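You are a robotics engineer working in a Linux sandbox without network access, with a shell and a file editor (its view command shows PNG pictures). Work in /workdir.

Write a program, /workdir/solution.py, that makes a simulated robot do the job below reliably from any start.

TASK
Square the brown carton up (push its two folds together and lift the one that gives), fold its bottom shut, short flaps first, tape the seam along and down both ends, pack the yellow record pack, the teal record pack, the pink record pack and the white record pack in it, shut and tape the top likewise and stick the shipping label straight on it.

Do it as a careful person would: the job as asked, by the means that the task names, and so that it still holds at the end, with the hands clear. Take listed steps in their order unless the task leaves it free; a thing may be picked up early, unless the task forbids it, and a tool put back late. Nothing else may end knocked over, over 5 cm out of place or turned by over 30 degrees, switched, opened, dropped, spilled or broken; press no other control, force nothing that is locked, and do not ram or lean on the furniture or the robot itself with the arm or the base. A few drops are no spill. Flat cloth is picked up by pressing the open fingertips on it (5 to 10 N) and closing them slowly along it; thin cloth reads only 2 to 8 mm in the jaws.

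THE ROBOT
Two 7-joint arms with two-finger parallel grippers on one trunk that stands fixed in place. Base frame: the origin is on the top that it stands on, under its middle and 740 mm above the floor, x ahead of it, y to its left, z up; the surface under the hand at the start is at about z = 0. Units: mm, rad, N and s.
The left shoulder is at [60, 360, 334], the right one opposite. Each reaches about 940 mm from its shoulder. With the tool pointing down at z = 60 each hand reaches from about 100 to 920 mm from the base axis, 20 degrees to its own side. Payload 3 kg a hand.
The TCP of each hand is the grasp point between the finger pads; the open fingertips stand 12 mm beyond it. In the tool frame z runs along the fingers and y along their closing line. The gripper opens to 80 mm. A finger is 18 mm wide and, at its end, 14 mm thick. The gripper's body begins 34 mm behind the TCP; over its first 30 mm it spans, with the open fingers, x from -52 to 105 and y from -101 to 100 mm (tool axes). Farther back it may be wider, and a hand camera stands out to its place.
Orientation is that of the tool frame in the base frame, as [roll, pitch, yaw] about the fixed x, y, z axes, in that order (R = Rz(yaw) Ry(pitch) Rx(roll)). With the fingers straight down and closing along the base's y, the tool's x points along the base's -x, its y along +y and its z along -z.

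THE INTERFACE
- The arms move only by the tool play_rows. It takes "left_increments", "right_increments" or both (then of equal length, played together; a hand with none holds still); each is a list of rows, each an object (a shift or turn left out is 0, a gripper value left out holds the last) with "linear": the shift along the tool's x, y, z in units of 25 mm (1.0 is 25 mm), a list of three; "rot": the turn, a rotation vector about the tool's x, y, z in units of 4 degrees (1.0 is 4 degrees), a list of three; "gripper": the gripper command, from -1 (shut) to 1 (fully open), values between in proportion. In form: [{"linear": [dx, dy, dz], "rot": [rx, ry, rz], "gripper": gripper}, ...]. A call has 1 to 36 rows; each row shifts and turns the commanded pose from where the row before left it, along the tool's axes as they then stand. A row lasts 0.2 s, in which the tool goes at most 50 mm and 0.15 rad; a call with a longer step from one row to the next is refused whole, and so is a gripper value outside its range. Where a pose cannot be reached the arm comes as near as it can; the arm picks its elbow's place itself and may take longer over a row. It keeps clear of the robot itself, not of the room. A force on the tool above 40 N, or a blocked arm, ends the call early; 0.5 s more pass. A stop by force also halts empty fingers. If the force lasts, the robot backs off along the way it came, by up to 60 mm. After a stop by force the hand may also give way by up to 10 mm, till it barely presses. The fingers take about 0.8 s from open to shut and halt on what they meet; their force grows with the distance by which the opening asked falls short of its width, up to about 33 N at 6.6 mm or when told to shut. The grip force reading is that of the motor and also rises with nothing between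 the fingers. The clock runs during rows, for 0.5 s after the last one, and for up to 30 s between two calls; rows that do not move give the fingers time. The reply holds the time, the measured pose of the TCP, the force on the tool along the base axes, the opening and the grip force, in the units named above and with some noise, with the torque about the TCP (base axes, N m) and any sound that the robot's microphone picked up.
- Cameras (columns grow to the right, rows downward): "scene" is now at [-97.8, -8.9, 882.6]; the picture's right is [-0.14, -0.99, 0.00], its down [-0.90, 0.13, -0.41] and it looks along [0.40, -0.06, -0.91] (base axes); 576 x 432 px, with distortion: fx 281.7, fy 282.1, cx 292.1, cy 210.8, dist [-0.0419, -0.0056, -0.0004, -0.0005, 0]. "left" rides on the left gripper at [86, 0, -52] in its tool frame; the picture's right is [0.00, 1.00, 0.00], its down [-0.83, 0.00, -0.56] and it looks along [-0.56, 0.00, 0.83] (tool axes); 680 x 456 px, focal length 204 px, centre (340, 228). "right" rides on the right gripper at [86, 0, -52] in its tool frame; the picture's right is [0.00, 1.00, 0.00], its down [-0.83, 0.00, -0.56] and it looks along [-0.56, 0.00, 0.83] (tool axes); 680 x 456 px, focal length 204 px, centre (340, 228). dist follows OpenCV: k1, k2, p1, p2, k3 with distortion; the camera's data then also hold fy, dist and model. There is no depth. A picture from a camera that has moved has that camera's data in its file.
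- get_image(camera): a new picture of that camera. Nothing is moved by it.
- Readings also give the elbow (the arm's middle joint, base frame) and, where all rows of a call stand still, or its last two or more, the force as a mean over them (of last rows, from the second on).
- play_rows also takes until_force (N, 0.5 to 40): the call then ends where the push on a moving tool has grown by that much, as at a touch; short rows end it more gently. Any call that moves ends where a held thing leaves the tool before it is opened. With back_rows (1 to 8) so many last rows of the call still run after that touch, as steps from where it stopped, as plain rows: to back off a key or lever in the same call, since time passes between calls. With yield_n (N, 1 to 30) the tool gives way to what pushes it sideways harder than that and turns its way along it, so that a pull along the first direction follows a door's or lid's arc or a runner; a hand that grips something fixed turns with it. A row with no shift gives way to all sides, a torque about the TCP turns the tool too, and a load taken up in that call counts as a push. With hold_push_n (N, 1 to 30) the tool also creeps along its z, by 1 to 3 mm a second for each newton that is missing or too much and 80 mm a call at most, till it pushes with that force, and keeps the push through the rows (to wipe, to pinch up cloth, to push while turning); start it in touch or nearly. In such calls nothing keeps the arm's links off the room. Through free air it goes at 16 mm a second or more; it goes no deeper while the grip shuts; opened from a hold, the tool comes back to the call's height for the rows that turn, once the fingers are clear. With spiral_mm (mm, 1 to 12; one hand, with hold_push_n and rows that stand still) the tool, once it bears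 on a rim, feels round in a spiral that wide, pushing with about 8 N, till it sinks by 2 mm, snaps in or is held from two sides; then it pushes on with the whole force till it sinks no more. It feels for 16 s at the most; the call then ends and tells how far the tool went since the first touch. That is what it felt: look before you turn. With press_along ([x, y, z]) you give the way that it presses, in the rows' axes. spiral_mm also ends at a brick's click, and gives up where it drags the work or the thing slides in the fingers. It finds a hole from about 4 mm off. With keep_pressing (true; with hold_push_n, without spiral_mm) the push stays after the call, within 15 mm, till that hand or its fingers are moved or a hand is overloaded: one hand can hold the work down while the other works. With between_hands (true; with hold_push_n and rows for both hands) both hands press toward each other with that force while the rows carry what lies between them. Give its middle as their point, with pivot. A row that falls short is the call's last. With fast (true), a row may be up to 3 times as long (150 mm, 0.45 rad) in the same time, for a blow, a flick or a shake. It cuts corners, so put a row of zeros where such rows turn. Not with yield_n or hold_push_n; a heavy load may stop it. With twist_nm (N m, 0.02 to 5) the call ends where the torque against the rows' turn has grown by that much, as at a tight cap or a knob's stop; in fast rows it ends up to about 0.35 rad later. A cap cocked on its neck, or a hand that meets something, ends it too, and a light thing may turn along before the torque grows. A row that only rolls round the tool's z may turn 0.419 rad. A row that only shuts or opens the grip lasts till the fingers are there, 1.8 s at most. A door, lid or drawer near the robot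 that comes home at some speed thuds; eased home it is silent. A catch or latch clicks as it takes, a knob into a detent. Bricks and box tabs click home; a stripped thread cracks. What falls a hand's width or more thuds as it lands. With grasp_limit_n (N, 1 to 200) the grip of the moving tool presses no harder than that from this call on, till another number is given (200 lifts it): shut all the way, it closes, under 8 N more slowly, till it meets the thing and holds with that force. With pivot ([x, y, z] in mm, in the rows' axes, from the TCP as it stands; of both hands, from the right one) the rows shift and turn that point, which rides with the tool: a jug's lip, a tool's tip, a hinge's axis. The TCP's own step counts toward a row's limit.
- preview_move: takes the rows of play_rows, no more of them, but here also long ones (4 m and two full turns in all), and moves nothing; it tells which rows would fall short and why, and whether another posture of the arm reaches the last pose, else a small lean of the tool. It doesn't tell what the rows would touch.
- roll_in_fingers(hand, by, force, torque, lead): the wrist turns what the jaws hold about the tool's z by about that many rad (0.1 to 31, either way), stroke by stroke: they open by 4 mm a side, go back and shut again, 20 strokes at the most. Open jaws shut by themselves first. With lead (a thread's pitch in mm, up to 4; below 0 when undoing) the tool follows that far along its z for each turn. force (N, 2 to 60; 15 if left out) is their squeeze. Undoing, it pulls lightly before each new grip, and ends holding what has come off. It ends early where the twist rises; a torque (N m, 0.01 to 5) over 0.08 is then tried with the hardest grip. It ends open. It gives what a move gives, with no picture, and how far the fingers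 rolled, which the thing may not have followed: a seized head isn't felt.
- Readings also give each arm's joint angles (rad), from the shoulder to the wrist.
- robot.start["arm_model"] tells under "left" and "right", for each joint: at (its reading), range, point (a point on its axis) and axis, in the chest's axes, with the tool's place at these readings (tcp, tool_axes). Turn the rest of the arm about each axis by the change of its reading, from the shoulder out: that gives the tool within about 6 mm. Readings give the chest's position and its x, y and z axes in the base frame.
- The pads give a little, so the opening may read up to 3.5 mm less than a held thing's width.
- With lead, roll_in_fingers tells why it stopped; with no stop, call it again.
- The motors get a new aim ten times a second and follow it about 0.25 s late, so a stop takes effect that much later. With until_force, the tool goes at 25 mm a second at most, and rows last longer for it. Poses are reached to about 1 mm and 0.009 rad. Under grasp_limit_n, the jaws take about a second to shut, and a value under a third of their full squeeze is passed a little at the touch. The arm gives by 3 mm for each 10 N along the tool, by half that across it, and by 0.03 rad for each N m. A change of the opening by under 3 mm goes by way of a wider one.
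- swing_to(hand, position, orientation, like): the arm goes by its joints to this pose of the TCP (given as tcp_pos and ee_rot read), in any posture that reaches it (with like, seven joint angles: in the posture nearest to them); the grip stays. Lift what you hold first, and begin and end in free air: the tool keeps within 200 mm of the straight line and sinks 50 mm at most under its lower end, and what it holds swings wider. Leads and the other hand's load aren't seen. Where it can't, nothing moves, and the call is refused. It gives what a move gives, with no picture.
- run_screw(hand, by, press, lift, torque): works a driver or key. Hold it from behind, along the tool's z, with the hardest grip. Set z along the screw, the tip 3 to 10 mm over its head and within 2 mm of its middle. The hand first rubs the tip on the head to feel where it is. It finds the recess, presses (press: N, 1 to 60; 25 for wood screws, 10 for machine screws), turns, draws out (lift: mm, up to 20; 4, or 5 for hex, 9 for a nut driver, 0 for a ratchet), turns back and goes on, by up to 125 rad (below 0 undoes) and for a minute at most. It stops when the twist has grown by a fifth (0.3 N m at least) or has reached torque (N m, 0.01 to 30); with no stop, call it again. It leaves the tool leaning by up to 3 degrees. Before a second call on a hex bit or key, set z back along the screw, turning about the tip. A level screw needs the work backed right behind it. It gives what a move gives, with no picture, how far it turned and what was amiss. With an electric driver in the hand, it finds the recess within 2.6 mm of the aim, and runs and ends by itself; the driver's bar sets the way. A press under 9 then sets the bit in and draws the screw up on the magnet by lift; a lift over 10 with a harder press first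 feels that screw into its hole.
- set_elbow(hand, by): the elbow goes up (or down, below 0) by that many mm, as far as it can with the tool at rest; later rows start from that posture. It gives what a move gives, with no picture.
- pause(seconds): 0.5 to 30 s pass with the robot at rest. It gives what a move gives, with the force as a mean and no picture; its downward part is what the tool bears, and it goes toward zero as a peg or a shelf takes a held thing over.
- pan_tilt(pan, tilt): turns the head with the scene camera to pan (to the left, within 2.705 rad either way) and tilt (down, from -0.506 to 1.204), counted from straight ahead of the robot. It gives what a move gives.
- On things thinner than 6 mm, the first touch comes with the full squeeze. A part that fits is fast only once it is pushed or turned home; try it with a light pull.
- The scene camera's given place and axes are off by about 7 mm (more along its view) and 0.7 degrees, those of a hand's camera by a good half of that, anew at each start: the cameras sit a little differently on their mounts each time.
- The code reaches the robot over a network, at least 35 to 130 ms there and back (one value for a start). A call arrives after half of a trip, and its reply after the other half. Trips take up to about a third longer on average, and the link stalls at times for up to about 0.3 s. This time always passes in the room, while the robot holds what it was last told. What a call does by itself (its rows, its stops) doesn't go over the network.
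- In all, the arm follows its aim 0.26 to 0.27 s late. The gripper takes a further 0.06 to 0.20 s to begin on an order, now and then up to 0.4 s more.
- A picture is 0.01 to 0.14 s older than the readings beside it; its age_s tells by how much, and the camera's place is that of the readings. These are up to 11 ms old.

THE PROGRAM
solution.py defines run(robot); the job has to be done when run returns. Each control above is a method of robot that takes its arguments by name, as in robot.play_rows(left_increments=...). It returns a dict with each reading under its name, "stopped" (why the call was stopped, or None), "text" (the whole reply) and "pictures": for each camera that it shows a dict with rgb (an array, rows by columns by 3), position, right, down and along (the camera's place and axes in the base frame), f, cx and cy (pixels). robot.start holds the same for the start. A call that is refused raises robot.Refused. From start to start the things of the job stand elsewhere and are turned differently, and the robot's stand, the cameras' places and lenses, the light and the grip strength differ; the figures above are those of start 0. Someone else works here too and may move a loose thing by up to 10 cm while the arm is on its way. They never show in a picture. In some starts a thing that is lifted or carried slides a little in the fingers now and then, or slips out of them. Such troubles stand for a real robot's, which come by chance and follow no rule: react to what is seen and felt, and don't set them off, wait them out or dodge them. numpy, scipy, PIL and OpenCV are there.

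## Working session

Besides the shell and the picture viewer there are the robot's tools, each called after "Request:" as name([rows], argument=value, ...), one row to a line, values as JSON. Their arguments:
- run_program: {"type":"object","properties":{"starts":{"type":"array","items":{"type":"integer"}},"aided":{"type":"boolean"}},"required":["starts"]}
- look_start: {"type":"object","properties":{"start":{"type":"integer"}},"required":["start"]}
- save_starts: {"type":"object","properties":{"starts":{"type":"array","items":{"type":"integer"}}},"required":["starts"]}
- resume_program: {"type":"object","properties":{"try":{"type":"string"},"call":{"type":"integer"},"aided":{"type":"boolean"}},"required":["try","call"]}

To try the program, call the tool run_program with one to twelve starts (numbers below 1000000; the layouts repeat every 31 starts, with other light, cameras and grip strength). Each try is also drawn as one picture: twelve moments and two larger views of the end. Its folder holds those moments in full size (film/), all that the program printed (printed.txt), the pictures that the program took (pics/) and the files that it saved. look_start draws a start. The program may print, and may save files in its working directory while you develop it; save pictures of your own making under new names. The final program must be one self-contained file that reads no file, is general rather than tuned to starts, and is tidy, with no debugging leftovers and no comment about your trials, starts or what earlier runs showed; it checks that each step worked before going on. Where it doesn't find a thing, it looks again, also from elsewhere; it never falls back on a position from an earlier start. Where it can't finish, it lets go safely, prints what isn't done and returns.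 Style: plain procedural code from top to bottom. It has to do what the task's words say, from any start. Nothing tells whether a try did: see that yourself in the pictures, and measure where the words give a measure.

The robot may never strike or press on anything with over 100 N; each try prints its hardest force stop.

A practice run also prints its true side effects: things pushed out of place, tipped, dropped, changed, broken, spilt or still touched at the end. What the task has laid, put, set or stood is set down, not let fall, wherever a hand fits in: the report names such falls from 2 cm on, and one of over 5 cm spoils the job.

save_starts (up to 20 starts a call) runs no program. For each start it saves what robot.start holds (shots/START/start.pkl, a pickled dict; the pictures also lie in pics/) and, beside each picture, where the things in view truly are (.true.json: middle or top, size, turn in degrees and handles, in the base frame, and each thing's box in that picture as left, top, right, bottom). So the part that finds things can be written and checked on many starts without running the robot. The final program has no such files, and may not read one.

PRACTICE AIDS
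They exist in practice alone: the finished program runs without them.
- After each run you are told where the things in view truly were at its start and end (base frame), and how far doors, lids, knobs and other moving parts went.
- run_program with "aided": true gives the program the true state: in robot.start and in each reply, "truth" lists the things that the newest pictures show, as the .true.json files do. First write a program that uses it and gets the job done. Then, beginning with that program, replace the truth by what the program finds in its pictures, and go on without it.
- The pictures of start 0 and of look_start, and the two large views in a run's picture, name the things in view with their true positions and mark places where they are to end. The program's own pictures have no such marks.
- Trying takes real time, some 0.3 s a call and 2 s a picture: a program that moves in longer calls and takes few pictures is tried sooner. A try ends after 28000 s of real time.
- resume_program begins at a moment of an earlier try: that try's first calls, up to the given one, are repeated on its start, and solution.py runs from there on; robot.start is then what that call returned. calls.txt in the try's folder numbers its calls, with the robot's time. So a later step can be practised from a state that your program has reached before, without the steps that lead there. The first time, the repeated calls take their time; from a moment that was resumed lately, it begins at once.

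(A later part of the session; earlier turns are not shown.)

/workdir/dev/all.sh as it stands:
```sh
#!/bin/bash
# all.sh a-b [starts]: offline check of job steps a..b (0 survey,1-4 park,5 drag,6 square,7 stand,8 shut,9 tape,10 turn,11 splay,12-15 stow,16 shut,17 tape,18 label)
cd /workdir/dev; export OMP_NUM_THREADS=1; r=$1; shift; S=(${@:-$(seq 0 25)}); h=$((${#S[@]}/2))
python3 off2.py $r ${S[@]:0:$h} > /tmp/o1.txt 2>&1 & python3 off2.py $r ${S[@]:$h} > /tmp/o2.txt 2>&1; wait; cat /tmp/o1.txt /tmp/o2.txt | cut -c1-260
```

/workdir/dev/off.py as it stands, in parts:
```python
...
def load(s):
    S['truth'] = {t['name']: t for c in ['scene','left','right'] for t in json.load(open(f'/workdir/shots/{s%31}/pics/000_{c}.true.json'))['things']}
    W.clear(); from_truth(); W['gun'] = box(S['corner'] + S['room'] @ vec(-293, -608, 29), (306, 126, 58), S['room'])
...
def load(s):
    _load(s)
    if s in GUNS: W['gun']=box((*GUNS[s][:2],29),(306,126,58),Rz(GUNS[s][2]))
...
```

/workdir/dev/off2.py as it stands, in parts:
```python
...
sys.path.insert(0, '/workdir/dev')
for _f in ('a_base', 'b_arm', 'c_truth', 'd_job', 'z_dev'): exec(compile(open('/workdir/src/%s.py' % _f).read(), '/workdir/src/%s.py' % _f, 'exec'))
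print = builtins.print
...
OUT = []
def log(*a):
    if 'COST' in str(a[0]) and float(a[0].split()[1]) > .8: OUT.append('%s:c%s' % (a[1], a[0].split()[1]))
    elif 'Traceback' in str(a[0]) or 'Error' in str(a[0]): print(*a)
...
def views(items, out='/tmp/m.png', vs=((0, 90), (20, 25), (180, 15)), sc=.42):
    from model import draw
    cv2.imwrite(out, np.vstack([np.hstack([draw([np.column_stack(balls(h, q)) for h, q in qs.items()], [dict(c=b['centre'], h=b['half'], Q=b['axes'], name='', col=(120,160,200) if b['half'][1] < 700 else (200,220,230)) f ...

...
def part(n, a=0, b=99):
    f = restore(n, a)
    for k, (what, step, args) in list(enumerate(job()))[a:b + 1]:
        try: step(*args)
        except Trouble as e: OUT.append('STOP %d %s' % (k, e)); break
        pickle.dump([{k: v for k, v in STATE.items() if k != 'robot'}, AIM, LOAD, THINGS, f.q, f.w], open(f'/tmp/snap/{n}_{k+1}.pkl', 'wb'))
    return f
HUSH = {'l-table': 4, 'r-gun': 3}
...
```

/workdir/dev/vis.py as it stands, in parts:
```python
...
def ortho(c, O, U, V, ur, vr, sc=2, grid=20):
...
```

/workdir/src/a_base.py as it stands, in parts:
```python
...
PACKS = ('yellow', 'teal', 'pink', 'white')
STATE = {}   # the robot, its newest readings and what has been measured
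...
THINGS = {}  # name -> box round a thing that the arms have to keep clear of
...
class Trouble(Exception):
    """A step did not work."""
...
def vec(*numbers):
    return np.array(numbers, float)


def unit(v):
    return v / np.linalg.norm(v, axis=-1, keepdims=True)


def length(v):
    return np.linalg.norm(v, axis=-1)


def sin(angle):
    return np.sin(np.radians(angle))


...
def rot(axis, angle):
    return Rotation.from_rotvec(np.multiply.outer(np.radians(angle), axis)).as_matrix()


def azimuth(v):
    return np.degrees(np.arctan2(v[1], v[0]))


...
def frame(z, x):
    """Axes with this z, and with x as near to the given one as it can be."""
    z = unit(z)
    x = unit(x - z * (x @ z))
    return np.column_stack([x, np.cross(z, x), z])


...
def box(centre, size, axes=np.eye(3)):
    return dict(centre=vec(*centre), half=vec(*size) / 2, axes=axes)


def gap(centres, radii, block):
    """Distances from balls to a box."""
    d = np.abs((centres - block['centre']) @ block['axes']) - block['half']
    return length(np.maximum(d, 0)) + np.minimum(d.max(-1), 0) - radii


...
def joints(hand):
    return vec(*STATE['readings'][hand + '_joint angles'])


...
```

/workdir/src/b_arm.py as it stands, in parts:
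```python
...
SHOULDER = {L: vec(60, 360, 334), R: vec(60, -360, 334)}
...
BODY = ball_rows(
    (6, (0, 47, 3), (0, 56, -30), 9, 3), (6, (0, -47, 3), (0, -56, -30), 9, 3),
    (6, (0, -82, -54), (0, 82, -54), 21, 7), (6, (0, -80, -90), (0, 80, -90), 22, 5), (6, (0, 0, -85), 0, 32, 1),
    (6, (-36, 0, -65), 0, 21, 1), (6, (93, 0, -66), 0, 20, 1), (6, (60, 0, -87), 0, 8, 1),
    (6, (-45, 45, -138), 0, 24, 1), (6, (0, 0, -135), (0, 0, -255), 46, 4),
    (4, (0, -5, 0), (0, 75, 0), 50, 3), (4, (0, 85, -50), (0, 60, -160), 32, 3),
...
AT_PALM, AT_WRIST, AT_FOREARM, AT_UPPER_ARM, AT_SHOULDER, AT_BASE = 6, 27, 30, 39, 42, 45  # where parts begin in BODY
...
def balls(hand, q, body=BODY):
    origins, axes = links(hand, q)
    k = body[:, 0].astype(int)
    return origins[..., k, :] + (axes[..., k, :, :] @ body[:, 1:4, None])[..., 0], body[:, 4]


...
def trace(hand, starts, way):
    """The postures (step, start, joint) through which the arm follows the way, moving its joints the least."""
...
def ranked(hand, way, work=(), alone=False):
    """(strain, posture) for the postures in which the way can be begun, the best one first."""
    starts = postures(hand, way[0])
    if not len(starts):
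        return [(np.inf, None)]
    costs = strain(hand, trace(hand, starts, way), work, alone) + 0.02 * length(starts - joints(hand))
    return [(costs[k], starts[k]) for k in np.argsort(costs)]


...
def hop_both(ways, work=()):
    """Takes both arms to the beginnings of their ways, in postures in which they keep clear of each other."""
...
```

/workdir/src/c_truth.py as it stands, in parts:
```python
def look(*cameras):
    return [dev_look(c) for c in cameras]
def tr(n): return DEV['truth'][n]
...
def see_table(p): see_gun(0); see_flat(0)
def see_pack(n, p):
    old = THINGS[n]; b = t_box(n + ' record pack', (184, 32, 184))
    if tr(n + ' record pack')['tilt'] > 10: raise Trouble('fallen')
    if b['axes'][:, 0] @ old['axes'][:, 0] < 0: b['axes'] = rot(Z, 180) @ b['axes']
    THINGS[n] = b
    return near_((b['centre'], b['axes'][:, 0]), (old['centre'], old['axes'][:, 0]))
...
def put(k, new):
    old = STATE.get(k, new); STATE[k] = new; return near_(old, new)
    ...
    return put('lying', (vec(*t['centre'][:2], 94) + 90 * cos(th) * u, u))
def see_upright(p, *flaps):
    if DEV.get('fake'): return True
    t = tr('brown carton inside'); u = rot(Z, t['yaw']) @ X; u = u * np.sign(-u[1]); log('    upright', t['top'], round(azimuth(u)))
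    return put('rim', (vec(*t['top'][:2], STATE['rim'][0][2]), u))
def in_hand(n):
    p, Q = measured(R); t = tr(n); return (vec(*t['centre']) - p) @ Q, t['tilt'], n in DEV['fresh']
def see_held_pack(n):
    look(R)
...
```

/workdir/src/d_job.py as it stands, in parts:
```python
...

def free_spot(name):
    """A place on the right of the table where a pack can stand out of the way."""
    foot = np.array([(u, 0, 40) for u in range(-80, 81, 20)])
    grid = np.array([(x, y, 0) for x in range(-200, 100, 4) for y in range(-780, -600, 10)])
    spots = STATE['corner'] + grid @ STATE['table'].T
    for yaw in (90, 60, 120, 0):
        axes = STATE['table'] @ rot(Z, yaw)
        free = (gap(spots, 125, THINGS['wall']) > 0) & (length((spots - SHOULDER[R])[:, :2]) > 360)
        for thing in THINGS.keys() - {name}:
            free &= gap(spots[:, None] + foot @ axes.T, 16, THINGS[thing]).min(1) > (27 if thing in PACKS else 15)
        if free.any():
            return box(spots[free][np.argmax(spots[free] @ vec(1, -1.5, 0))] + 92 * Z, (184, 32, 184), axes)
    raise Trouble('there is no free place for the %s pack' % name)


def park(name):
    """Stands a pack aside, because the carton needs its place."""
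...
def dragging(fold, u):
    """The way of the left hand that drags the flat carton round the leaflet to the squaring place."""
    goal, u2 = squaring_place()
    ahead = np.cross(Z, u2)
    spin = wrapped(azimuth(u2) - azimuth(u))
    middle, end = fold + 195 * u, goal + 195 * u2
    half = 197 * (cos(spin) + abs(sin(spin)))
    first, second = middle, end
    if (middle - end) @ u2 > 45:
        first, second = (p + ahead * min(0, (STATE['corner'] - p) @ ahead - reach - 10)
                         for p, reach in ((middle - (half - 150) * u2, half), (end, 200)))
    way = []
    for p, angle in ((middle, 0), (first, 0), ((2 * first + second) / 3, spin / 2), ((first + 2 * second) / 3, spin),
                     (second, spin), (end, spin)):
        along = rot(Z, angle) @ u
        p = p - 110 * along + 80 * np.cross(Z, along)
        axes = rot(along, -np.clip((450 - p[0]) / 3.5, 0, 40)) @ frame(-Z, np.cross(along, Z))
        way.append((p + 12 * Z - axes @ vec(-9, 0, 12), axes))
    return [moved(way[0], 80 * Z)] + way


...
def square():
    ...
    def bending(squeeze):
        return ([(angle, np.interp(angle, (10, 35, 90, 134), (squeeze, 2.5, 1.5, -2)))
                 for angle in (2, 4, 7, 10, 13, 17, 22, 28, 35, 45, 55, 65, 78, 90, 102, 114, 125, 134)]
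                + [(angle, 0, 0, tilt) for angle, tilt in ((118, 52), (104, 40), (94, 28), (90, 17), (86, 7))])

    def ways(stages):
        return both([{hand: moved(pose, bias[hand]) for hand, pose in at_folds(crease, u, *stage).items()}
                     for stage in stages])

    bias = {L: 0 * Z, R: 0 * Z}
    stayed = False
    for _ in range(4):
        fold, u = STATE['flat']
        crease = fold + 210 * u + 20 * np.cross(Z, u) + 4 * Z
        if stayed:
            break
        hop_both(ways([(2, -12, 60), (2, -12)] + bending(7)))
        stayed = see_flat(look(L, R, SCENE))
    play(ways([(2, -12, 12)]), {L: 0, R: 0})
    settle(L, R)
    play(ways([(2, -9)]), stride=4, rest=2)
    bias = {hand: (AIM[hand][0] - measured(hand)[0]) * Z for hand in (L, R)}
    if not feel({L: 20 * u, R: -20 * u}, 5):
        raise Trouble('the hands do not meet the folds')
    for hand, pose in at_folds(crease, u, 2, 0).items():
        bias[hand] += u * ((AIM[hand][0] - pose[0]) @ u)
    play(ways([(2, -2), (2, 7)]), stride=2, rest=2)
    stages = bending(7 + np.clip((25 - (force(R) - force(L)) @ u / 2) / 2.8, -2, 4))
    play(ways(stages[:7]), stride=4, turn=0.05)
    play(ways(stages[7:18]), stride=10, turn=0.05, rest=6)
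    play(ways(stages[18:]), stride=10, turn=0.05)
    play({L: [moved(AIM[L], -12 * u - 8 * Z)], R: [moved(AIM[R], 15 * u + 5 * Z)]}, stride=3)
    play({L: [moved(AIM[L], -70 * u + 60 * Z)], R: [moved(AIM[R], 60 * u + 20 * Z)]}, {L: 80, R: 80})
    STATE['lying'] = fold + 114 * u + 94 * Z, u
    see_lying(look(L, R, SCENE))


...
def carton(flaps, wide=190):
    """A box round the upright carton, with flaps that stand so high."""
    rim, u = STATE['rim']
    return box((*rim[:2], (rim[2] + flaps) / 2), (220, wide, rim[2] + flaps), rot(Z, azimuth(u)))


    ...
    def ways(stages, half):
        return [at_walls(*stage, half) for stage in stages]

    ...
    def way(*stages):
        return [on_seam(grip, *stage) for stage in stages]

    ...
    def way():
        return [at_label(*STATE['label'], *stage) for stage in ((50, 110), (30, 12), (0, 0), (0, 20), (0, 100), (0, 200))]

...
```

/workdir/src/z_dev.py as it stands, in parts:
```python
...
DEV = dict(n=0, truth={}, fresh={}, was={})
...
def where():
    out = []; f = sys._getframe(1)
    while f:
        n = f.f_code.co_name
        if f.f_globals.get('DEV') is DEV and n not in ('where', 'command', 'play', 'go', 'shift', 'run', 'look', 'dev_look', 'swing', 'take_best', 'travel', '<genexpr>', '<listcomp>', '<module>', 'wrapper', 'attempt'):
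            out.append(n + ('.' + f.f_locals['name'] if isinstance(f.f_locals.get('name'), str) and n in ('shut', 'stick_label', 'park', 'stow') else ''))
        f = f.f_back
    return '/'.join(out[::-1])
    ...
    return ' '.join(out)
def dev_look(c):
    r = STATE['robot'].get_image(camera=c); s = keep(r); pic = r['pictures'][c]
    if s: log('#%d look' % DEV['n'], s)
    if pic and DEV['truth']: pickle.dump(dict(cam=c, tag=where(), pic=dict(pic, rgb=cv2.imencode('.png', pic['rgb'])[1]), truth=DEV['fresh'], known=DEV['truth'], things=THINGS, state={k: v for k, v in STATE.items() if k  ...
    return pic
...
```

View /workdir/runs/063_start25/film.png

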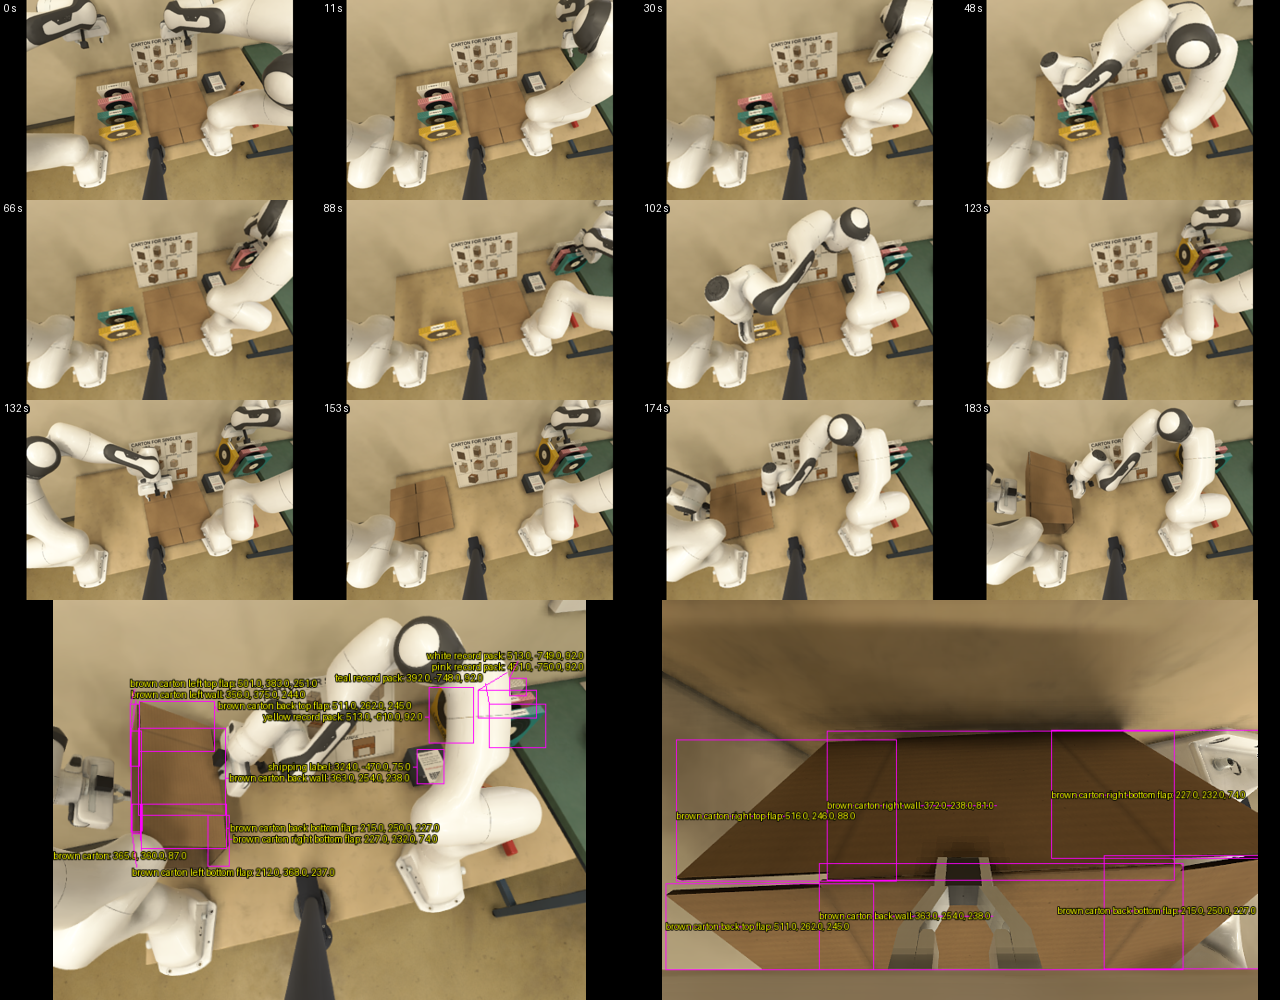

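```bash
cd /workdir/runs; sed -n '/square l/,$p' 063_start6/log.txt | cut -c1-165
```

```text
#91 157 square l(368,573,27) F(1,0,-1) w0 r(391,137,32) F(-1,0,0) w0   
#92 157 square/settle l(369,573,26) F(0,0,0) w0 r(391,138,32) F(0,-1,-1) w0   
#93 159 square l(370,570,14) F(0,0,0) w0 r(391,141,19) F(0,0,0) w0   
#94 162 square/feel l(370,561,14) F(0,0,1) w0 r(392,150,20) F(0,-1,0) w0  touch 
#95 164 square l(371,561,15) F(-1,19,0) w0 r(393,151,19) F(1,-19,1) w0   
#96 168 square l(370,562,36) F(0,16,0) w0 r(393,157,60) F(1,-16,2) w0 bw=158 lw=22 rw=22  
#97 175 square l(376,457,191) F(4,6,-2) w0 r(385,268,178) F(-1,-3,2) w0 bw=47 box(267,307,137 y-85) lB=-6 lw=133 rw=133  {'the left upper arm leant on something, up 
#98 180 square l(370,561,34) F(1,2,-1) w0 r(384,296,192) F(0,-1,2) w0 bw=93 lB=-1 lw=87 rw=87  
#99 181 square l(369,574,26) F(-1,0,0) w0 r(385,282,196) F(1,0,0) w0 bw=102 box(260,438,94 y-88) lw=78 rw=78  
#100 183 square l(366,644,87) F(0,0,0) w80 r(388,220,216) F(1,0,-1) w80   
    lying [357.0, 442.0, 2.0] -88.0 77.6
    lying [357.0, 442.0, 2.0] -88.0 77.6
#111 196 stand_up/carry l(353,562,94) F(0,1,-1) w80 r(363,283,94) F(0,-1,1) w80   
#112 199 stand_up/carry l(353,545,94) F(-2,9,4) w80 r(363,303,95) F(2,-6,4) w80 bw=93 lw=88 rw=87  
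#113 207 stand_up/carry l(347,343,210) F(0,6,0) w80 r(357,100,209) F(0,-5,-2) w80 box(350,222,303 y-88)  
#114 210 stand_up/carry l(305,173,213) F(0,6,-1) w80 r(323,-73,211) F(1,-7,-1) w80 box(309,50,303 y-86)  
#115 212 stand_up/carry l(306,173,199) F(-1,6,0) w80 r(323,-73,200) F(0,-7,4) w80 box(307,50,291 y-86)  
#116 213 stand_up/carry l(302,216,199) F(0,0,0) w80 r(325,-114,199) F(0,0,0) w80   
    upright [306.0, 52.0, 291.0] -85
#124 226 shut.ready l(286,189,362) F(0,0,0) w0 r(309,-85,361) F(0,0,0) w0   
#125 234 shut.fold_short l(294,114,310) F(0,4,5) w0 r(305,-10,311) F(-1,-5,8) w0 box(307,55,291 y-89) lB=94 rB=92  
#126 236 shut.leave l(285,186,406) F(0,0,0) w0 r(311,-85,405) F(0,-1,0) w0 lB=51 rB=51  
    upright [306.0, 56.0, 291.0] -89
#130 241 shut.over l(242,56,371) F(0,0,0) w80 r(440,-31,381) F(0,0,0) w0   
#131 244 shut.hold l(241,54,308) F(0,0,6) w80 box(303,49,291 y-86) lB=91 rB=91  
#132 252 shut.fold_far r(340,-35,313) F(0,0,4) w0 bB=89 box(299,46,291 y-87)  
#133 256 shut.spring r(391,-34,379) F(0,0,0) w0 bB=49  
#134 258 shut.out l(189,7,421) F(0,-1,0) w80 r(435,-20,284) F(0,0,0) w0 bB=45 lB=87 rB=88  
    upright [299.0, 47.0, 291.0] -87
#138 261 shut.brace l(186,-6,381) F(0,0,0) w80 r(418,-26,284) F(0,0,0) w0   
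#139 268 shut.fold_near l(269,-3,313) F(-2,-1,9) w80 fB=90 lB=90  
#140 272 shut.change l(235,45,414) F(0,0,0) w80 r(432,-26,344) F(0,0,0) w0 fB=48  
    upright [299.0, 47.0, 291.0] -87
#144 278 shut.again r(337,-51,313) F(0,0,5) w0 bB=90  
    upright [299.0, 47.0, 291.0] -87
#148 283 shut.press l(296,60,314) F(2,0,6) w79 fB=90  
#149 286 shut.away r(371,-120,384) F(0,0,0) w0   
#150 287 shut.away/bear_down l(297,60,314) F(-1,2,8) w80   
#151 look box(310,51,291 y-93)
    upright [310.0, 51.0, 291.0] -93
#157 294 tape/take_gun r(103,-585,106) F(0,0,0) w50   
#159 295 tape/take_gun r(102,-584,82) F(0,0,0) w50   
#160 296 tape/take_gun/settle r(104,-586,80) F(0,0,0) w50   
#161 297 tape/take_gun r(104,-586,36) F(0,0,4) w50   
#162 298 tape/take_gun r(104,-586,35) F(0,0,2) w22   
#163 299 tape/take_gun r(102,-587,137) F(0,0,-3) w22   
#167 314 tape r(326,218,423) F(0,0,-5) w22   
    held gun [-0.3 -0.8 -2.2] 89 True
#169 315 tape r(325,206,424) F(-1,0,-4) w22   
#170 318 tape r(324,190,424) F(0,4,-4) w22   {'heard': 'rip'}
#171 324 tape r(323,172,493) F(0,0,0) w22   {'heard': 'rip, rip, rip'}
#172 326 tape l(226,57,326) F(0,1,0) w80   
#173 329 tape l(225,56,313) F(0,2,4) w80   
#174 330 tape/bear_down l(225,57,312) F(-1,3,8) w80   
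#175 332 tape/bear_down l(226,57,312) F(-2,4,10) w80   
#176 336 tape r(316,33,492) F(0,0,3) w22   {'heard': 'rip, rip'}
#177 337 tape/bear_down r(316,33,492) F(0,0,1) w22   
#178 342 tape r(304,-175,450) F(0,-1,-2) w22   {'heard': 'rip, rip, rip'}
#179 348 tape r(304,-188,379) F(0,-4,-3) w22   {'heard': 'rip, rip'}
#180 351 tape r(304,-164,396) F(0,-6,-3) w22   {'heard': 'snap'}
#181 353 tape r(301,-224,452) F(0,0,-4) w22   
#182 354 tape l(227,117,384) F(0,0,0) w80   
  REFUSED tape/put_gun_back/hop it found no way there; nothing moved
    held gun [-0.   0.2 -1.8] 1 True
#190 370 tape/put_gun_back r(102,-584,48) F(0,0,-4) w22   
#191 373 tape/put_gun_back/feel r(103,-586,36) F(0,0,-4) w22  touch 
#192 375 tape/put_gun_back/let_go r(102,-586,36) F(0,0,1) w50   
#193 376 tape/put_gun_back r(102,-586,105) F(1,0,0) w50   
    upright [312.0, 50.0, 291.0] -93
    upright [312.0, 50.0, 291.0] -93
#202 388 turn_over/carry l(321,192,174) F(1,0,0) w80 r(307,-92,172) F(0,1,1) w80   
#203 390 turn_over/carry l(322,172,174) F(0,8,1) w80 r(309,-73,174) F(-1,-8,-1) w80   
#204 398 turn_over/carry l(368,342,219) F(-1,9,0) w80 r(372,100,219) F(1,-9,0) w80 box(484,224,192 y-89)  
#205 405 turn_over/carry l(312,173,136) F(0,11,-1) w80 r(314,-72,137) F(-1,-11,-1) w80   
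#206 407 turn_over/carry l(313,173,125) F(-1,10,6) w80 r(314,-72,125) F(-1,-10,4) w80   
#207 409 turn_over/carry l(312,214,124) F(0,0,0) w80 r(314,-113,124) F(0,-1,1) w80   
    upright [484.0, 224.0, 192.0] -89
PRINT Stopped at opening the top: the right arm does not reach there.
PRINT Not done: opening the top; packing the yellow pack; packing the teal pack; packing the pink pack; packing the white pack; folding the top shut; taping the top;
END cpu 18
```

```bash
cd /workdir/runs; sed -n '/lying/,$p' 063_start21/log.txt | grep -E "LEAF|STOP|REFUSED|MISSED|COST|upright|leant|carry l|held" | uniq -c| cut -c1-175; cat /tmp/all0.txt
```

```text
      1 #165 294 stand_up/carry l(342,455,94) F(0,0,-1) w80 r(368,175,94) F(0,0,0) w80   
      1 #166 297 stand_up/carry l(345,436,94) F(0,8,1) w80 r(367,196,95) F(0,-6,4) w80 bw=91 lw=89 rw=89  
      1 #167 305 stand_up/carry l(355,235,209) F(0,6,0) w80 r(354,-9,209) F(0,-8,-1) w80 box(353,113,304 y-90)  
      1 #168 307 stand_up/carry l(305,173,212) F(-1,8,0) w80 r(322,-73,212) F(1,-8,-1) w80 box(309,51,305 y-86)  
      1 #169 309 stand_up/carry l(306,173,199) F(-1,11,4) w80 r(323,-73,200) F(2,-8,1) w80 box(309,50,292 y-86)  
      1 #170 311 stand_up/carry l(302,214,199) F(0,0,0) w80 r(325,-114,199) F(0,0,0) w79   
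      1     upright [306.0, 52.0, 291.0] -85
      1     upright [307.0, 55.0, 291.0] -90
      3     upright [303.0, 53.0, 291.0] -91
      1     upright [312.0, 56.0, 291.0] -95
      1   COST 0.69 tape/take_gun/hop
      1     held gun [ 0.5 -0.1 -0. ] 90 True
      1   REFUSED tape/put_gun_back/hop it found no way there; nothing moved
      1     held gun [ 2.2 -0.2 -0.5] 2 True
      2     upright [313.0, 56.0, 291.0] -95
      1 #259 493 turn_over/carry l(329,197,174) F(-1,0,1) w80 r(304,-86,174) F(0,1,1) w80   
      1 #260 495 turn_over/carry l(327,178,174) F(1,9,0) w80 r(306,-66,174) F(-2,-9,2) w80   
      1 #261 503 turn_over/carry l(375,234,220) F(1,7,0) w80 r(366,-7,219) F(-1,-7,-2) w80 box(471,112,159 y-92)  
      1 #262 508 turn_over/carry l(313,173,136) F(0,9,-1) w80 r(314,-72,137) F(0,-9,-1) w80   
      1 #263 510 turn_over/carry l(313,173,125) F(-1,7,2) w80 r(313,-72,125) F(-2,-10,5) w80   
      1 #264 512 turn_over/carry l(313,215,124) F(0,0,0) w80 r(313,-114,124) F(0,1,0) w80   
      1     upright [471.0, 112.0, 159.0] -92
      1   COST 9117718960.53 splay/hop_both
0 t856 cpu51 part/tape:c0.81 part/stow.yellow/take_pack/hop:c0.93 part/tape:c0.86 | part:r-wall=3 part:limr=-20
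1 t807 cpu54 part/tape:c0.92 part/stow.yellow/take_pack/hop:c1.40 part/tape:c2.28 | part:r-wall=-14 part:r-post=4 part:limr=-20
2 t36 cpu1 STOP 2 there is no free place for the pink pack |
3 t834 cpu51 part/stow.yellow/take_pack/hop:c1.55 | part:r-post=0 part:r-wall=-6 part:arms=-12
4 t830 cpu54 | part:r-wall=1
5 t833 cpu49 part/stow.yellow/take_pack/hop:c1.99 | part:r-post=3 part:r-wall=3 part:arms=-4
6 t850 cpu49 | part:r-wall=-2
7 t443 cpu29 part/stand_up/carry/hop_both:c1.64 part/stow.yellow/take_pack/hop:c6.66 STOP 12 no posture of the arms reaches there | part:r-leaflet=0
8 t440 cpu27 part/stow.yellow/take_pack/hop:c5.55 STOP 12 no posture of the arms reaches there |
9 t848 cpu52 part/stow.yellow/take_pack/hop:c0.89 | part:l-wall=2 part:r-wall=-14
10 t849 cpu56 part/stow.yellow/take_pack/hop:c1.02 |
11 t824 cpu48 part/tape:c0.92 part/tape:c2.32 | part:r-wall=-1 part:limr=-20 part:arms=-11
12 t851 cpu54 part/stow.yellow/take_pack/hop:c3.28 | part:l-wall=-1 part:r-wall=-20 part:r-post=-6 part:arms=-21
13 t78 cpu2 STOP 4 there is no free place for the yellow pack | part:arms=0
14 t439 cpu24 part/tape/take_gun/hop:c0.89 part/stow.yellow/take_pack/hop:c4.60 STOP 12 no posture of the arms reaches there | part:limr=5
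16 t857 cpu55 part/stow.yellow/take_pack/hop:c1.22 | part:l-wall=-5 part:l-leaflet=-23 part:arms=-61
17 t861 cpu53 | part:r-wall=4
18 t447 cpu29 part/tape/take_gun/hop:c1.08 part/tape/put_gun_back/hop:c0.95 part/stow.yellow/take_pack/hop:c6.17 STOP 12 no posture of the arms reaches there | part:ownr=4
19 t860 cpu55 | part:r-wall=3
20 t449 cpu26 part/stow.yellow/take_pack/hop:c8.79 STOP 12 no posture of the arms reaches there | part:l-wall=0
21 t855 cpu49 | part:r-wall=-1
22 t445 cpu27 part/stow.yellow/take_pack/hop:c10.03 STOP 12 no posture of the arms reaches there |
23 t777 cpu51 STOP 18 no posture of the arms reaches there | part:r-wall=0
24 t440 cpu25 part/stow.yellow/take_pack/hop:c6.19 STOP 12 no posture of the arms reaches there | part:r-feeder=4
```

```bash
cd /workdir/dev; export OMP_NUM_THREADS=1; sed -i "s/'<module>', 'wrapper'/'<module>', 'part', 'wrapper'/" ../src/z_dev.py; cat > why.py <<'E'
import sys; A=sys.argv[1:]; sys.argv=['x']
exec(open('/workdir/dev/off2.py').read())
_strain = strain
def strain(*a, **k):
    c = _strain(*a, **k); i = np.argmin(c)
    if c[i] > float(A[1]): print('  ', where()[-40:], a[0], '%.2f' % c[i], a[1][0, i], a[1][-1, i], ' '.join('%s%d' % (n[:2], v[i]) for n, v in parts(*a, **k).items()))
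    return c
V = []
for n in map(int, A[2:]):
    f = part(n, int(A[0]), int(A[0])); w = {k: v for k, v in f.worst.items() if v[0] < HUSH.get(k[1], 99)}
    print(n, OUT, {k[1]: round(v[0]) for k, v in w.items()}, STATE['corner'][:2])
    if w: v = min(w.values(), key=lambda v: v[0]); V.append((v[1], v[2] + ([carton(2)] if 'rim' in STATE else [])))
if V: views(V[:3])
E
python3 why.py 12 0.5 7 8 14 20 22 1; python3 why.py 15 0.5 9 1
```

```text
   stow.yellow/take_pack/hop/ranked/strain right 6.61 [ 0.1  0.5  1.6  2.1 -0.6  1.2  0.3] [-0.4  1.   1.6  2.3 -1.2  1.3  0.3] pa25 sl-5 ar-10 ow99 st-125 in132
   stow.yellow/take_pack/hop/ranked/strain right 689702107.43 [ 0.2  1.6  1.9  2.2 -1.5  1.8 -2.4] [ 1.4  2.3  3.6  1.7 -0.7  3.9 -4.2] pa12 sl-81 ar-135 ow98 st-59 in297
7 ['stow.yellow/take_pack/hop:c6.66', 'STOP 12 no posture of the arms reaches there'] {} [393.5  30. ]
   stow.yellow/take_pack/hop/ranked/strain right 5.50 [-0.1  0.7  1.7  2.2 -0.8  1.3  0.1] [-0.4  1.   1.6  2.2 -1.2  1.3  0.2] pa16 sl-3 ar-12 ow104 st-121 in103
   stow.yellow/take_pack/hop/ranked/strain right 22.89 [-0.2 -1.4  1.3  2.3  1.3  1.7  1.8] [ 0.   0.2  1.   2.3 -0.5  0.8 -0.2] pa14 sl25 ar-37 ow118 st-128 in141
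8 ['stow.yellow/take_pack/hop:c5.55', 'STOP 12 no posture of the arms reaches there'] {} [441.9  42.2]
   stow.yellow/take_pack/hop/ranked/strain right 22.08 [-0.2 -1.4  1.3  2.3  1.3  1.7  1.7] [-0.   0.2  1.   2.3 -0.5  0.8 -0.2] pa20 sl25 ar-37 ow122 st-128 in147
   stow.yellow/take_pack/hop/ranked/strain right 4.53 [-0.1  0.7  1.7  2.2 -0.8  1.3  0. ] [-0.4  0.9  1.5  2.2 -1.2  1.3  0.2] pa20 sl-2 ar-10 ow105 st-121 in104
14 ['stow.yellow/take_pack/hop:c4.60', 'STOP 12 no posture of the arms reaches there'] {} [449.2  29.7]
   stow.yellow/take_pack/hop/ranked/strain right 72004899338.24 [ 0.   1.4  1.9  2.3 -1.3  1.7 -2.2] [-0.   2.3  2.1  2.3 -2.2  2.5 -6.2] pa4 sl-100 ar9 ow98 st-114 in159
   stow.yellow/take_pack/hop/ranked/strain right 8.71 [-0.1  0.7  1.7  2.2 -0.7  1.2  0.6] [-0.4  1.2  1.6  2.2 -1.3  1.5  0.2] pa22 sl-5 ar-18 ow113 st-119 in106
20 ['stow.yellow/take_pack/hop:c8.79', 'STOP 12 no posture of the arms reaches there'] {} [429.2  38.5]
   stow.yellow/take_pack/hop/ranked/strain right 91.31 [-0.  -1.3  1.2  2.5  1.2  1.5  2. ] [ 0.4  0.1  0.6  2.3 -0.4  0.7 -0.3] pa-10 sl7 ar-48 ow112 st-128 in88
   stow.yellow/take_pack/hop/ranked/strain right 9.95 [-0.3  0.6  1.9  2.4 -0.6  1.2  0.2] [-0.4  1.   1.5  2.2 -1.2  1.3  0.2] pa-3 sl0 ar-19 ow101 st-121 in70
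22 ['stow.yellow/take_pack/hop:c10.03', 'STOP 12 no posture of the arms reaches there'] {} [444.2 -23.3]
   stow.yellow/take_pack/hop/ranked/strain right 72004899337.55 [-0.2  1.2  1.9  2.4 -1.2  1.5 -2.3] [-0.2  2.1  2.   2.2 -2.   2.3 -6.1] pa23 sl-100 ar35 ow102 st-113 in111
   stow.yellow/take_pack/hop/ranked/strain right 1.35 [-0.2  0.6  1.8  2.3 -0.6  1.2  0.5] [-0.4  1.   1.6  2.2 -1.2  1.3  0.2] pa25 sl2 ar2 ow119 st-121 in82
1 ['stow.yellow/take_pack/hop:c1.40'] {'r-wall': -8, 'r-post': 4} [430.6 -34.3]
9 [] {'r-wall': -14} [436.2  31.5]
   stow.white/take_pack/hop/ranked/strain right 8.86 [-1.  -0.9  1.6  2.   1.   1.2  2. ] [-0.1  0.1  1.2  2.4 -0.2  0.8 -0.3] pa25 sl0 ar-23 ow214 st-125 in270
1 [] {'r-wall': -15} [430.6 -34.3]
```

View /tmp/m.png

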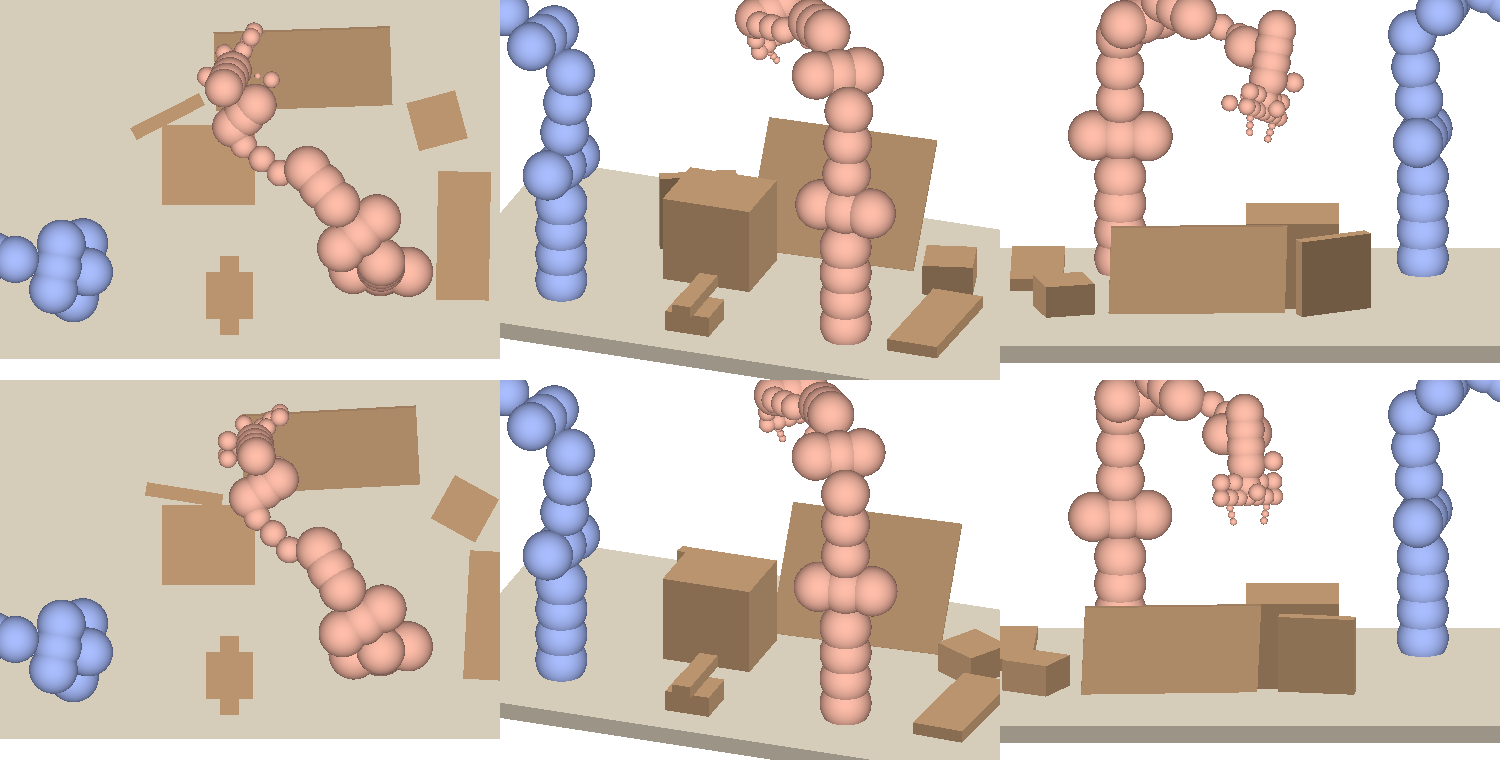

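```bash
cd /workdir/dev; export OMP_NUM_THREADS=1; cat > ed.py <<'E'
def sub(f, *pairs):
    p = f if f.startswith('/') else '/workdir/src/' + f + '.py'; s = open(p).read()
    for a, b in zip(pairs[::2], pairs[1::2]):
        assert s.count(a) == 1, (s.count(a), a[:70]); s = s.replace(a, b)
    open(p, 'w').write(s)
def fn(f, new):
    import re
    p = '/workdir/src/' + f + '.py'; s = open(p).read(); new = new.strip('\n')
    name = re.match(r'def (\w+)', new)[1]; a = s.index('def %s(' % name) if s.startswith('def %s(' % name) else s.index('\ndef %s(' % name) + 1
    m = re.search(r'\n+(?=\S)|\n*\Z', s[a:]); open(p, 'w').write(s[:a] + new + s[a + m.start():])
E
python3 - <<'E'
from ed import *
sub('c_truth', "def see_pack(n, p):\n", "def see_pack(n, p):\n    if DEV.get('fake'): return True\n",
"    return [dev_look(c) for c in cameras]", "    DEV['now'] = {}; out = []\n    for c in cameras: out.append(dev_look(c)); DEV['now'].update(DEV['fresh'])\n    return out")
fn('c_truth', '''
def see_upright(p, *flaps):
    if DEV.get('fake'): return True
    r = true_upright(DEV['now'], STATE['rim'][0][2])
    if r is None: log('    upright unseen'); return True
    log('    upright', r[0], round(azimuth(r[1]), 1)); return put('rim', r)
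''')
sub('z_dev', "def dev_look(c):", '''def true_upright(T, z):
    s = 1 if z < 250 else -1; A = []; B = []
    for side, o, d in (('front', s, 91.5), ('back', -s, 91.5), ('left', 1j, 107), ('right', -1j, 107)):
        for part in (' wall', ' top flap', ' bottom flap'):
            t = T.get(('brown carton ' + side + part).replace(' front wall', ''))
            if t: A.append(o * (d - (0 if part == ' wall' else 45 * sin(t['now'])))); B.append(complex(*t['centre'][:2]))
    A, B = np.array(A), np.array(B)
    if len(A) < 2 or A.std() < 35: return
    w = np.sum((B - B.mean()) * (A - A.mean()).conj()); w /= abs(w); c = B.mean() - w * A.mean(); u = -1j * w
    return vec(c.real, c.imag, z), vec(u.real, u.imag, 0)
def dev_look(c):''')
fn('d_job', '''
def free_spot(name):
    """A place on the right of the table where a pack can stand out of the way."""
    foot = np.array([(u, 0, 40) for u in range(-80, 81, 20)])
    grid = np.array([(x, y, 0) for x in range(-400, 100, 4) for y in range(-830, -500, 5)])
    spots = STATE['corner'] + grid @ STATE['table'].T
    for yaw in (90, 0, 60, 120, 30, 150):
        axes = STATE['table'] @ rot(Z, yaw)
        free = ((gap(spots, 125, THINGS['wall']) > 0) & (grid[:, 1] >= 50 * sin(yaw) - 830)
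                & (length((spots - SHOULDER[R])[:, :2]) > 360))
        for thing in THINGS.keys() - {name}:
            free &= gap(spots[:, None] + foot @ axes.T, 16, THINGS[thing]).min(1) > (27 if thing in PACKS else 15)
        if free.any():
            return box(spots[free][np.argmax(spots[free] @ vec(1, -1.5, 0))] + 92 * Z, (184, 32, 184), axes)
    raise Trouble('there is no free place for the %s pack' % name)
''')
sub('d_job', """        axes = rot(along, -np.clip((450 - p[0]) / 3.5, 0, 40)) @ frame(-Z, np.cross(along, Z))
""", """        axes = rot(along, -np.clip((450 - p[0]) / 3.5, 0, 40)) @ frame(-Z, np.cross(along, Z))
        axes = rot(np.cross(along, Z), 2) @ axes
""",
"""        hop_both(ways([(2, -12, 60), (2, -12)] + bending(7)))
""", """        near_flaps = box(fold + 170 * u + 150 * np.cross(u, Z) + 160 * Z, (340, 100, 340), rot(Z, azimuth(u)))
        hop_both(ways([(2, -12, 60), (2, -12)] + bending(7)), [near_flaps])
""", "stride=10, turn=0.05, rest=6)", "stride=10, turn=0.05, rest=18)")
sub('b_arm', """    costs = strain(hand, trace(hand, starts, way), work, alone) + 0.02 * length(starts - joints(hand))
""", """    costs = strain(hand, trace(hand, starts, way), work, alone) + 0.02 * length(starts - joints(hand))
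    costs += 0.2 * (np.abs(starts[:, 1]) < 0.15)  # with the upper arm upright, a swing leaves its turn to chance
""")
E
time ./all.sh 0-7
```

```text
2 t199 cpu8 square/hop_both:c0.95 |
4 t196 cpu8 | survey:r-wall=1
6 t204 cpu8 | survey:r-wall=1
7 t214 cpu10 stand_up/carry/hop_both:c1.65 | stand_up:r-leaflet=0
8 t207 cpu10 | park.yellow:limr=5
9 t206 cpu10 | survey:l-wall=2
12 t210 cpu9 | survey:l-wall=-1 survey:r-wall=-20
13 t202 cpu6 | park.teal:arms=0
20 t202 cpu8 | survey:l-wall=0
real	1m56.863s
user	3m39.470s
sys	0m2.997s
```

```bash
cd /workdir/dev; export OMP_NUM_THREADS=1; cat > /tmp/d2.py <<'E'
import sys,glob; sys.argv=['x']
exec(open('/workdir/dev/off2.py').read())
for s in (25,10,15,17,19):
    d=pickle.load(open(sorted(glob.glob(f'/workdir/runs/063_start{s}/rec_*.pkl'))[-1],'rb')); q=np.array(d['r']['left_joint angles']); K=d['known']
    a=np.array(K['brown carton left wall']['centre']); b=np.array(K['brown carton left bottom flap']['centre']); ax=unit(b-a)
    w=unit(np.array(K['brown carton back wall']['centre'])-K['brown carton']['centre'])
    edge=b+45*ax+np.linspace(-90,90,19)[:,None]*w
    c,r=balls(L,q,BODY[AT_SHOULDER:]); print(s,q, (length(edge[:,None]-c)-r).min(0), edge[-1])
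_play=play
def play(*a,**k):
    _play(*a,**k)
    if k.get('rest')==18: print(joints(L))
for s in (25,10,15,17,19,2,7): part(s,6,6)
E
python3 /tmp/d2.py; python3 why.py 3 0.5 13;  python3 why.py 7 0.5 7; python3 why.py 6 0.5 2; python3 why.py 0 0.5 12 20
```

```text
25 [-0.8 -0.1  0.3  2.7  0.8  1.1 -2.6] [  3.2  58.4 117.9  45.3  54.1  74.6 114.5] [166.1 314.1 308.5]
10 [-0.9 -0.1  0.3  2.7  0.8  1.1 -2.7] [  4.3  60.9 120.4  42.8  48.6  67.6 108.4] [169.  314.7 306.5]
15 [-0.8 -0.2  0.3  2.8  0.8  1.1 -2.6] [  5.3  63.  122.5  41.4  46.2  65.2 106.3] [163.1 299.6 303.1]
17 [-0.8 -0.2  0.3  2.7  0.8  1.1 -2.7] [  2.6  59.2 119.   39.3  45.6  65.3 105.5] [158.6 301.9 300.8]
19 [-0.9 -0.2  0.3  2.7  0.8  1.1 -2.7] [  2.4  59.8 120.2  38.5  44.1  63.4 103.2] [157.7 300.6 298.2]
[-0.  -0.2 -0.5  2.8  0.7  1.1 -2.5]
[-0.  -0.2 -0.5  2.7  0.6  1.1 -2.5]
[ 0.  -0.2 -0.5  2.8  0.6  1.1 -2.5]
[ 0.  -0.3 -0.5  2.8  0.7  1.1 -2.5]
[ 0.  -0.3 -0.5  2.8  0.7  1.1 -2.5]
[ 0.1 -0.2 -0.7  2.7  0.5  1.2 -2.6]
[-0.  -0.2 -0.5  2.8  0.7  1.1 -2.5]
   park.teal/cost/strain right 7.98 [-1.1  1.1  2.2  2.3 -0.8  1.6  0.3] [-2.4  1.8  1.8  2.4 -1.6  1.9 -0.1] pa94 sl-8 ar166 ow170 st-159 in-200
   park.teal/cost/strain right 36258567.51 [-1.1  1.1  2.2  2.3 -0.8  1.6  0.3] [-2.2  2.4  2.1  2.4 -2.   2.5 -3.3] pa62 sl-69 ar8 ow162 st-156 in-200
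   park.teal/cost/strain right 1.02 [-2.2  0.5  2.8  2.3 -0.2  1.2 -0.3] [-2.6  0.6  1.7  2.5 -0.8  0.9 -0.4] pa94 sl0 ar213 ow169 st-168 in-76
13 [] {'arms': -1} [451.5 103. ]
   stand_up/carry/hop_both/ranked/strain right 1.10 [ 0.7  0.6  0.2  2.2  2.4  1.2 -0.6] [ 0.3 -0.1 -0.   2.8  1.3  1.4  1.3] pa0 sl21 ar28 ow168 st-141 in206
7 ['stand_up/carry/hop_both:c1.65'] {'r-leaflet': 1} [393.5  30. ]
   square/hop_both/ranked/strain left 0.68 [ 0.3  0.2 -0.8  2.7  0.7  0.5 -2.8] [ 0.   0.5 -0.7  2.4  0.9  1.  -3.1] pa17 sl35 ar6 ow129 st-183 in-13
2 ['square/hop_both:c0.95'] {} [454.2  59.6]
12 [] {'l-wall': -2, 'r-wall': -21} [429.2 -50.3]
20 [] {'l-wall': 1} [429.2  38.5]
```

View /tmp/m.png

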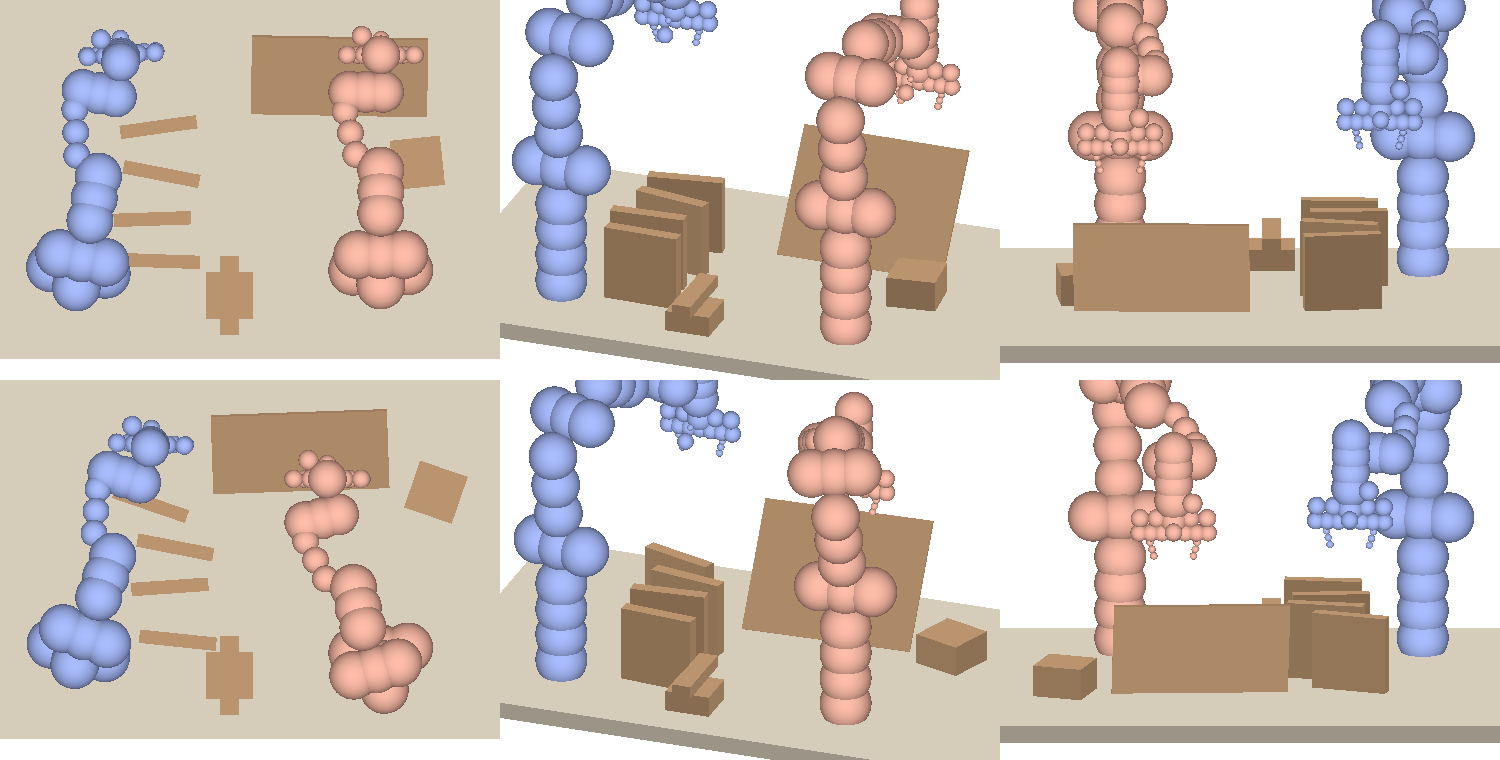

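```bash
cd /workdir/dev; export OMP_NUM_THREADS=1; cat > rec.py <<'E'
import pickle, glob, cv2, numpy as np
def load(f):
    d = pickle.load(open(f, 'rb')); p = d['pic']; p['rgb'] = cv2.imdecode(p['rgb'], 1); d['file'] = f
    for k in ('position', 'right', 'down', 'along'): p[k] = np.array(p[k], float)
    return d
def files(run): return sorted(glob.glob(f'/workdir/runs/{run}/rec_*.pkl'))
def index(run): return [(f[-7:-4], *[pickle.load(open(f, 'rb'))[k] for k in ('cam', 'tag')]) for f in files(run)]
E
python3 - <<'E'
from rec import *; import vis
ims=[]
for s in (13,16,18):
    d=[load(f) for f in files(f'062_start{s}')]
    if s==13: print([(x['cam'],x['tag']) for x in d])
    x=[x for x in d if x['cam']=='right' and x['tag']=='survey'][0]
    ims.append(vis.ortho(x['pic'],(0,0,0),(0,-1,0),(1,0,0),(300,1100),(-200,800),.62,100))
cv2.imwrite('/tmp/m.png',np.hstack(ims))
for s in (13,2,16): print({k:(v['centre'][:2].round().tolist(), round(np.degrees(np.arctan2(v['axes'][1,0],v['axes'][0,0])))) for k,v in pickle.load(open(f'/tmp/snap/{s}_5.pkl','rb'))[3].items()})
E
```

```text
[('left', 'start'), ('right', 'start'), ('left', 'survey'), ('right', 'survey'), ('scene', 'survey'), ('right', 'middle'), ('right', 'pack')]
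{'leaflet': ([548.0, -107.0], -90), 'wall': ([698.0, -107.0], -90), 'feeder': ([440.0, -431.0], -106), 'gun': ([226.0, -593.0], 0), 'white': ([520.0, -677.0], 90), 'pink': ([459.0, -677.0], 90), 'teal': ([319.0, -727.0], 0), 'yellow': ([520.0, -537.0], 0)}
{'leaflet': ([532.0, -158.0], -95), 'wall': ([681.0, -171.0], -95), 'feeder': ([315.0, -447.0], -95), 'gun': ([222.0, -617.0], 6), 'white': ([454.0, -723.0], 85), 'pink': ([473.0, -504.0], 85), 'teal': ([412.0, -514.0], 85), 'yellow': ([310.0, -761.0], -5)}
{'leaflet': ([538.0, -216.0], -88), 'wall': ([688.0, -211.0], -88), 'feeder': ([283.0, -452.0], -68), 'gun': ([251.0, -610.0], 1), 'white': ([529.0, -787.0], 92), 'pink': ([469.0, -789.0], 92), 'teal': ([409.0, -791.0], 92), 'yellow': ([350.0, -793.0], 92)}
```

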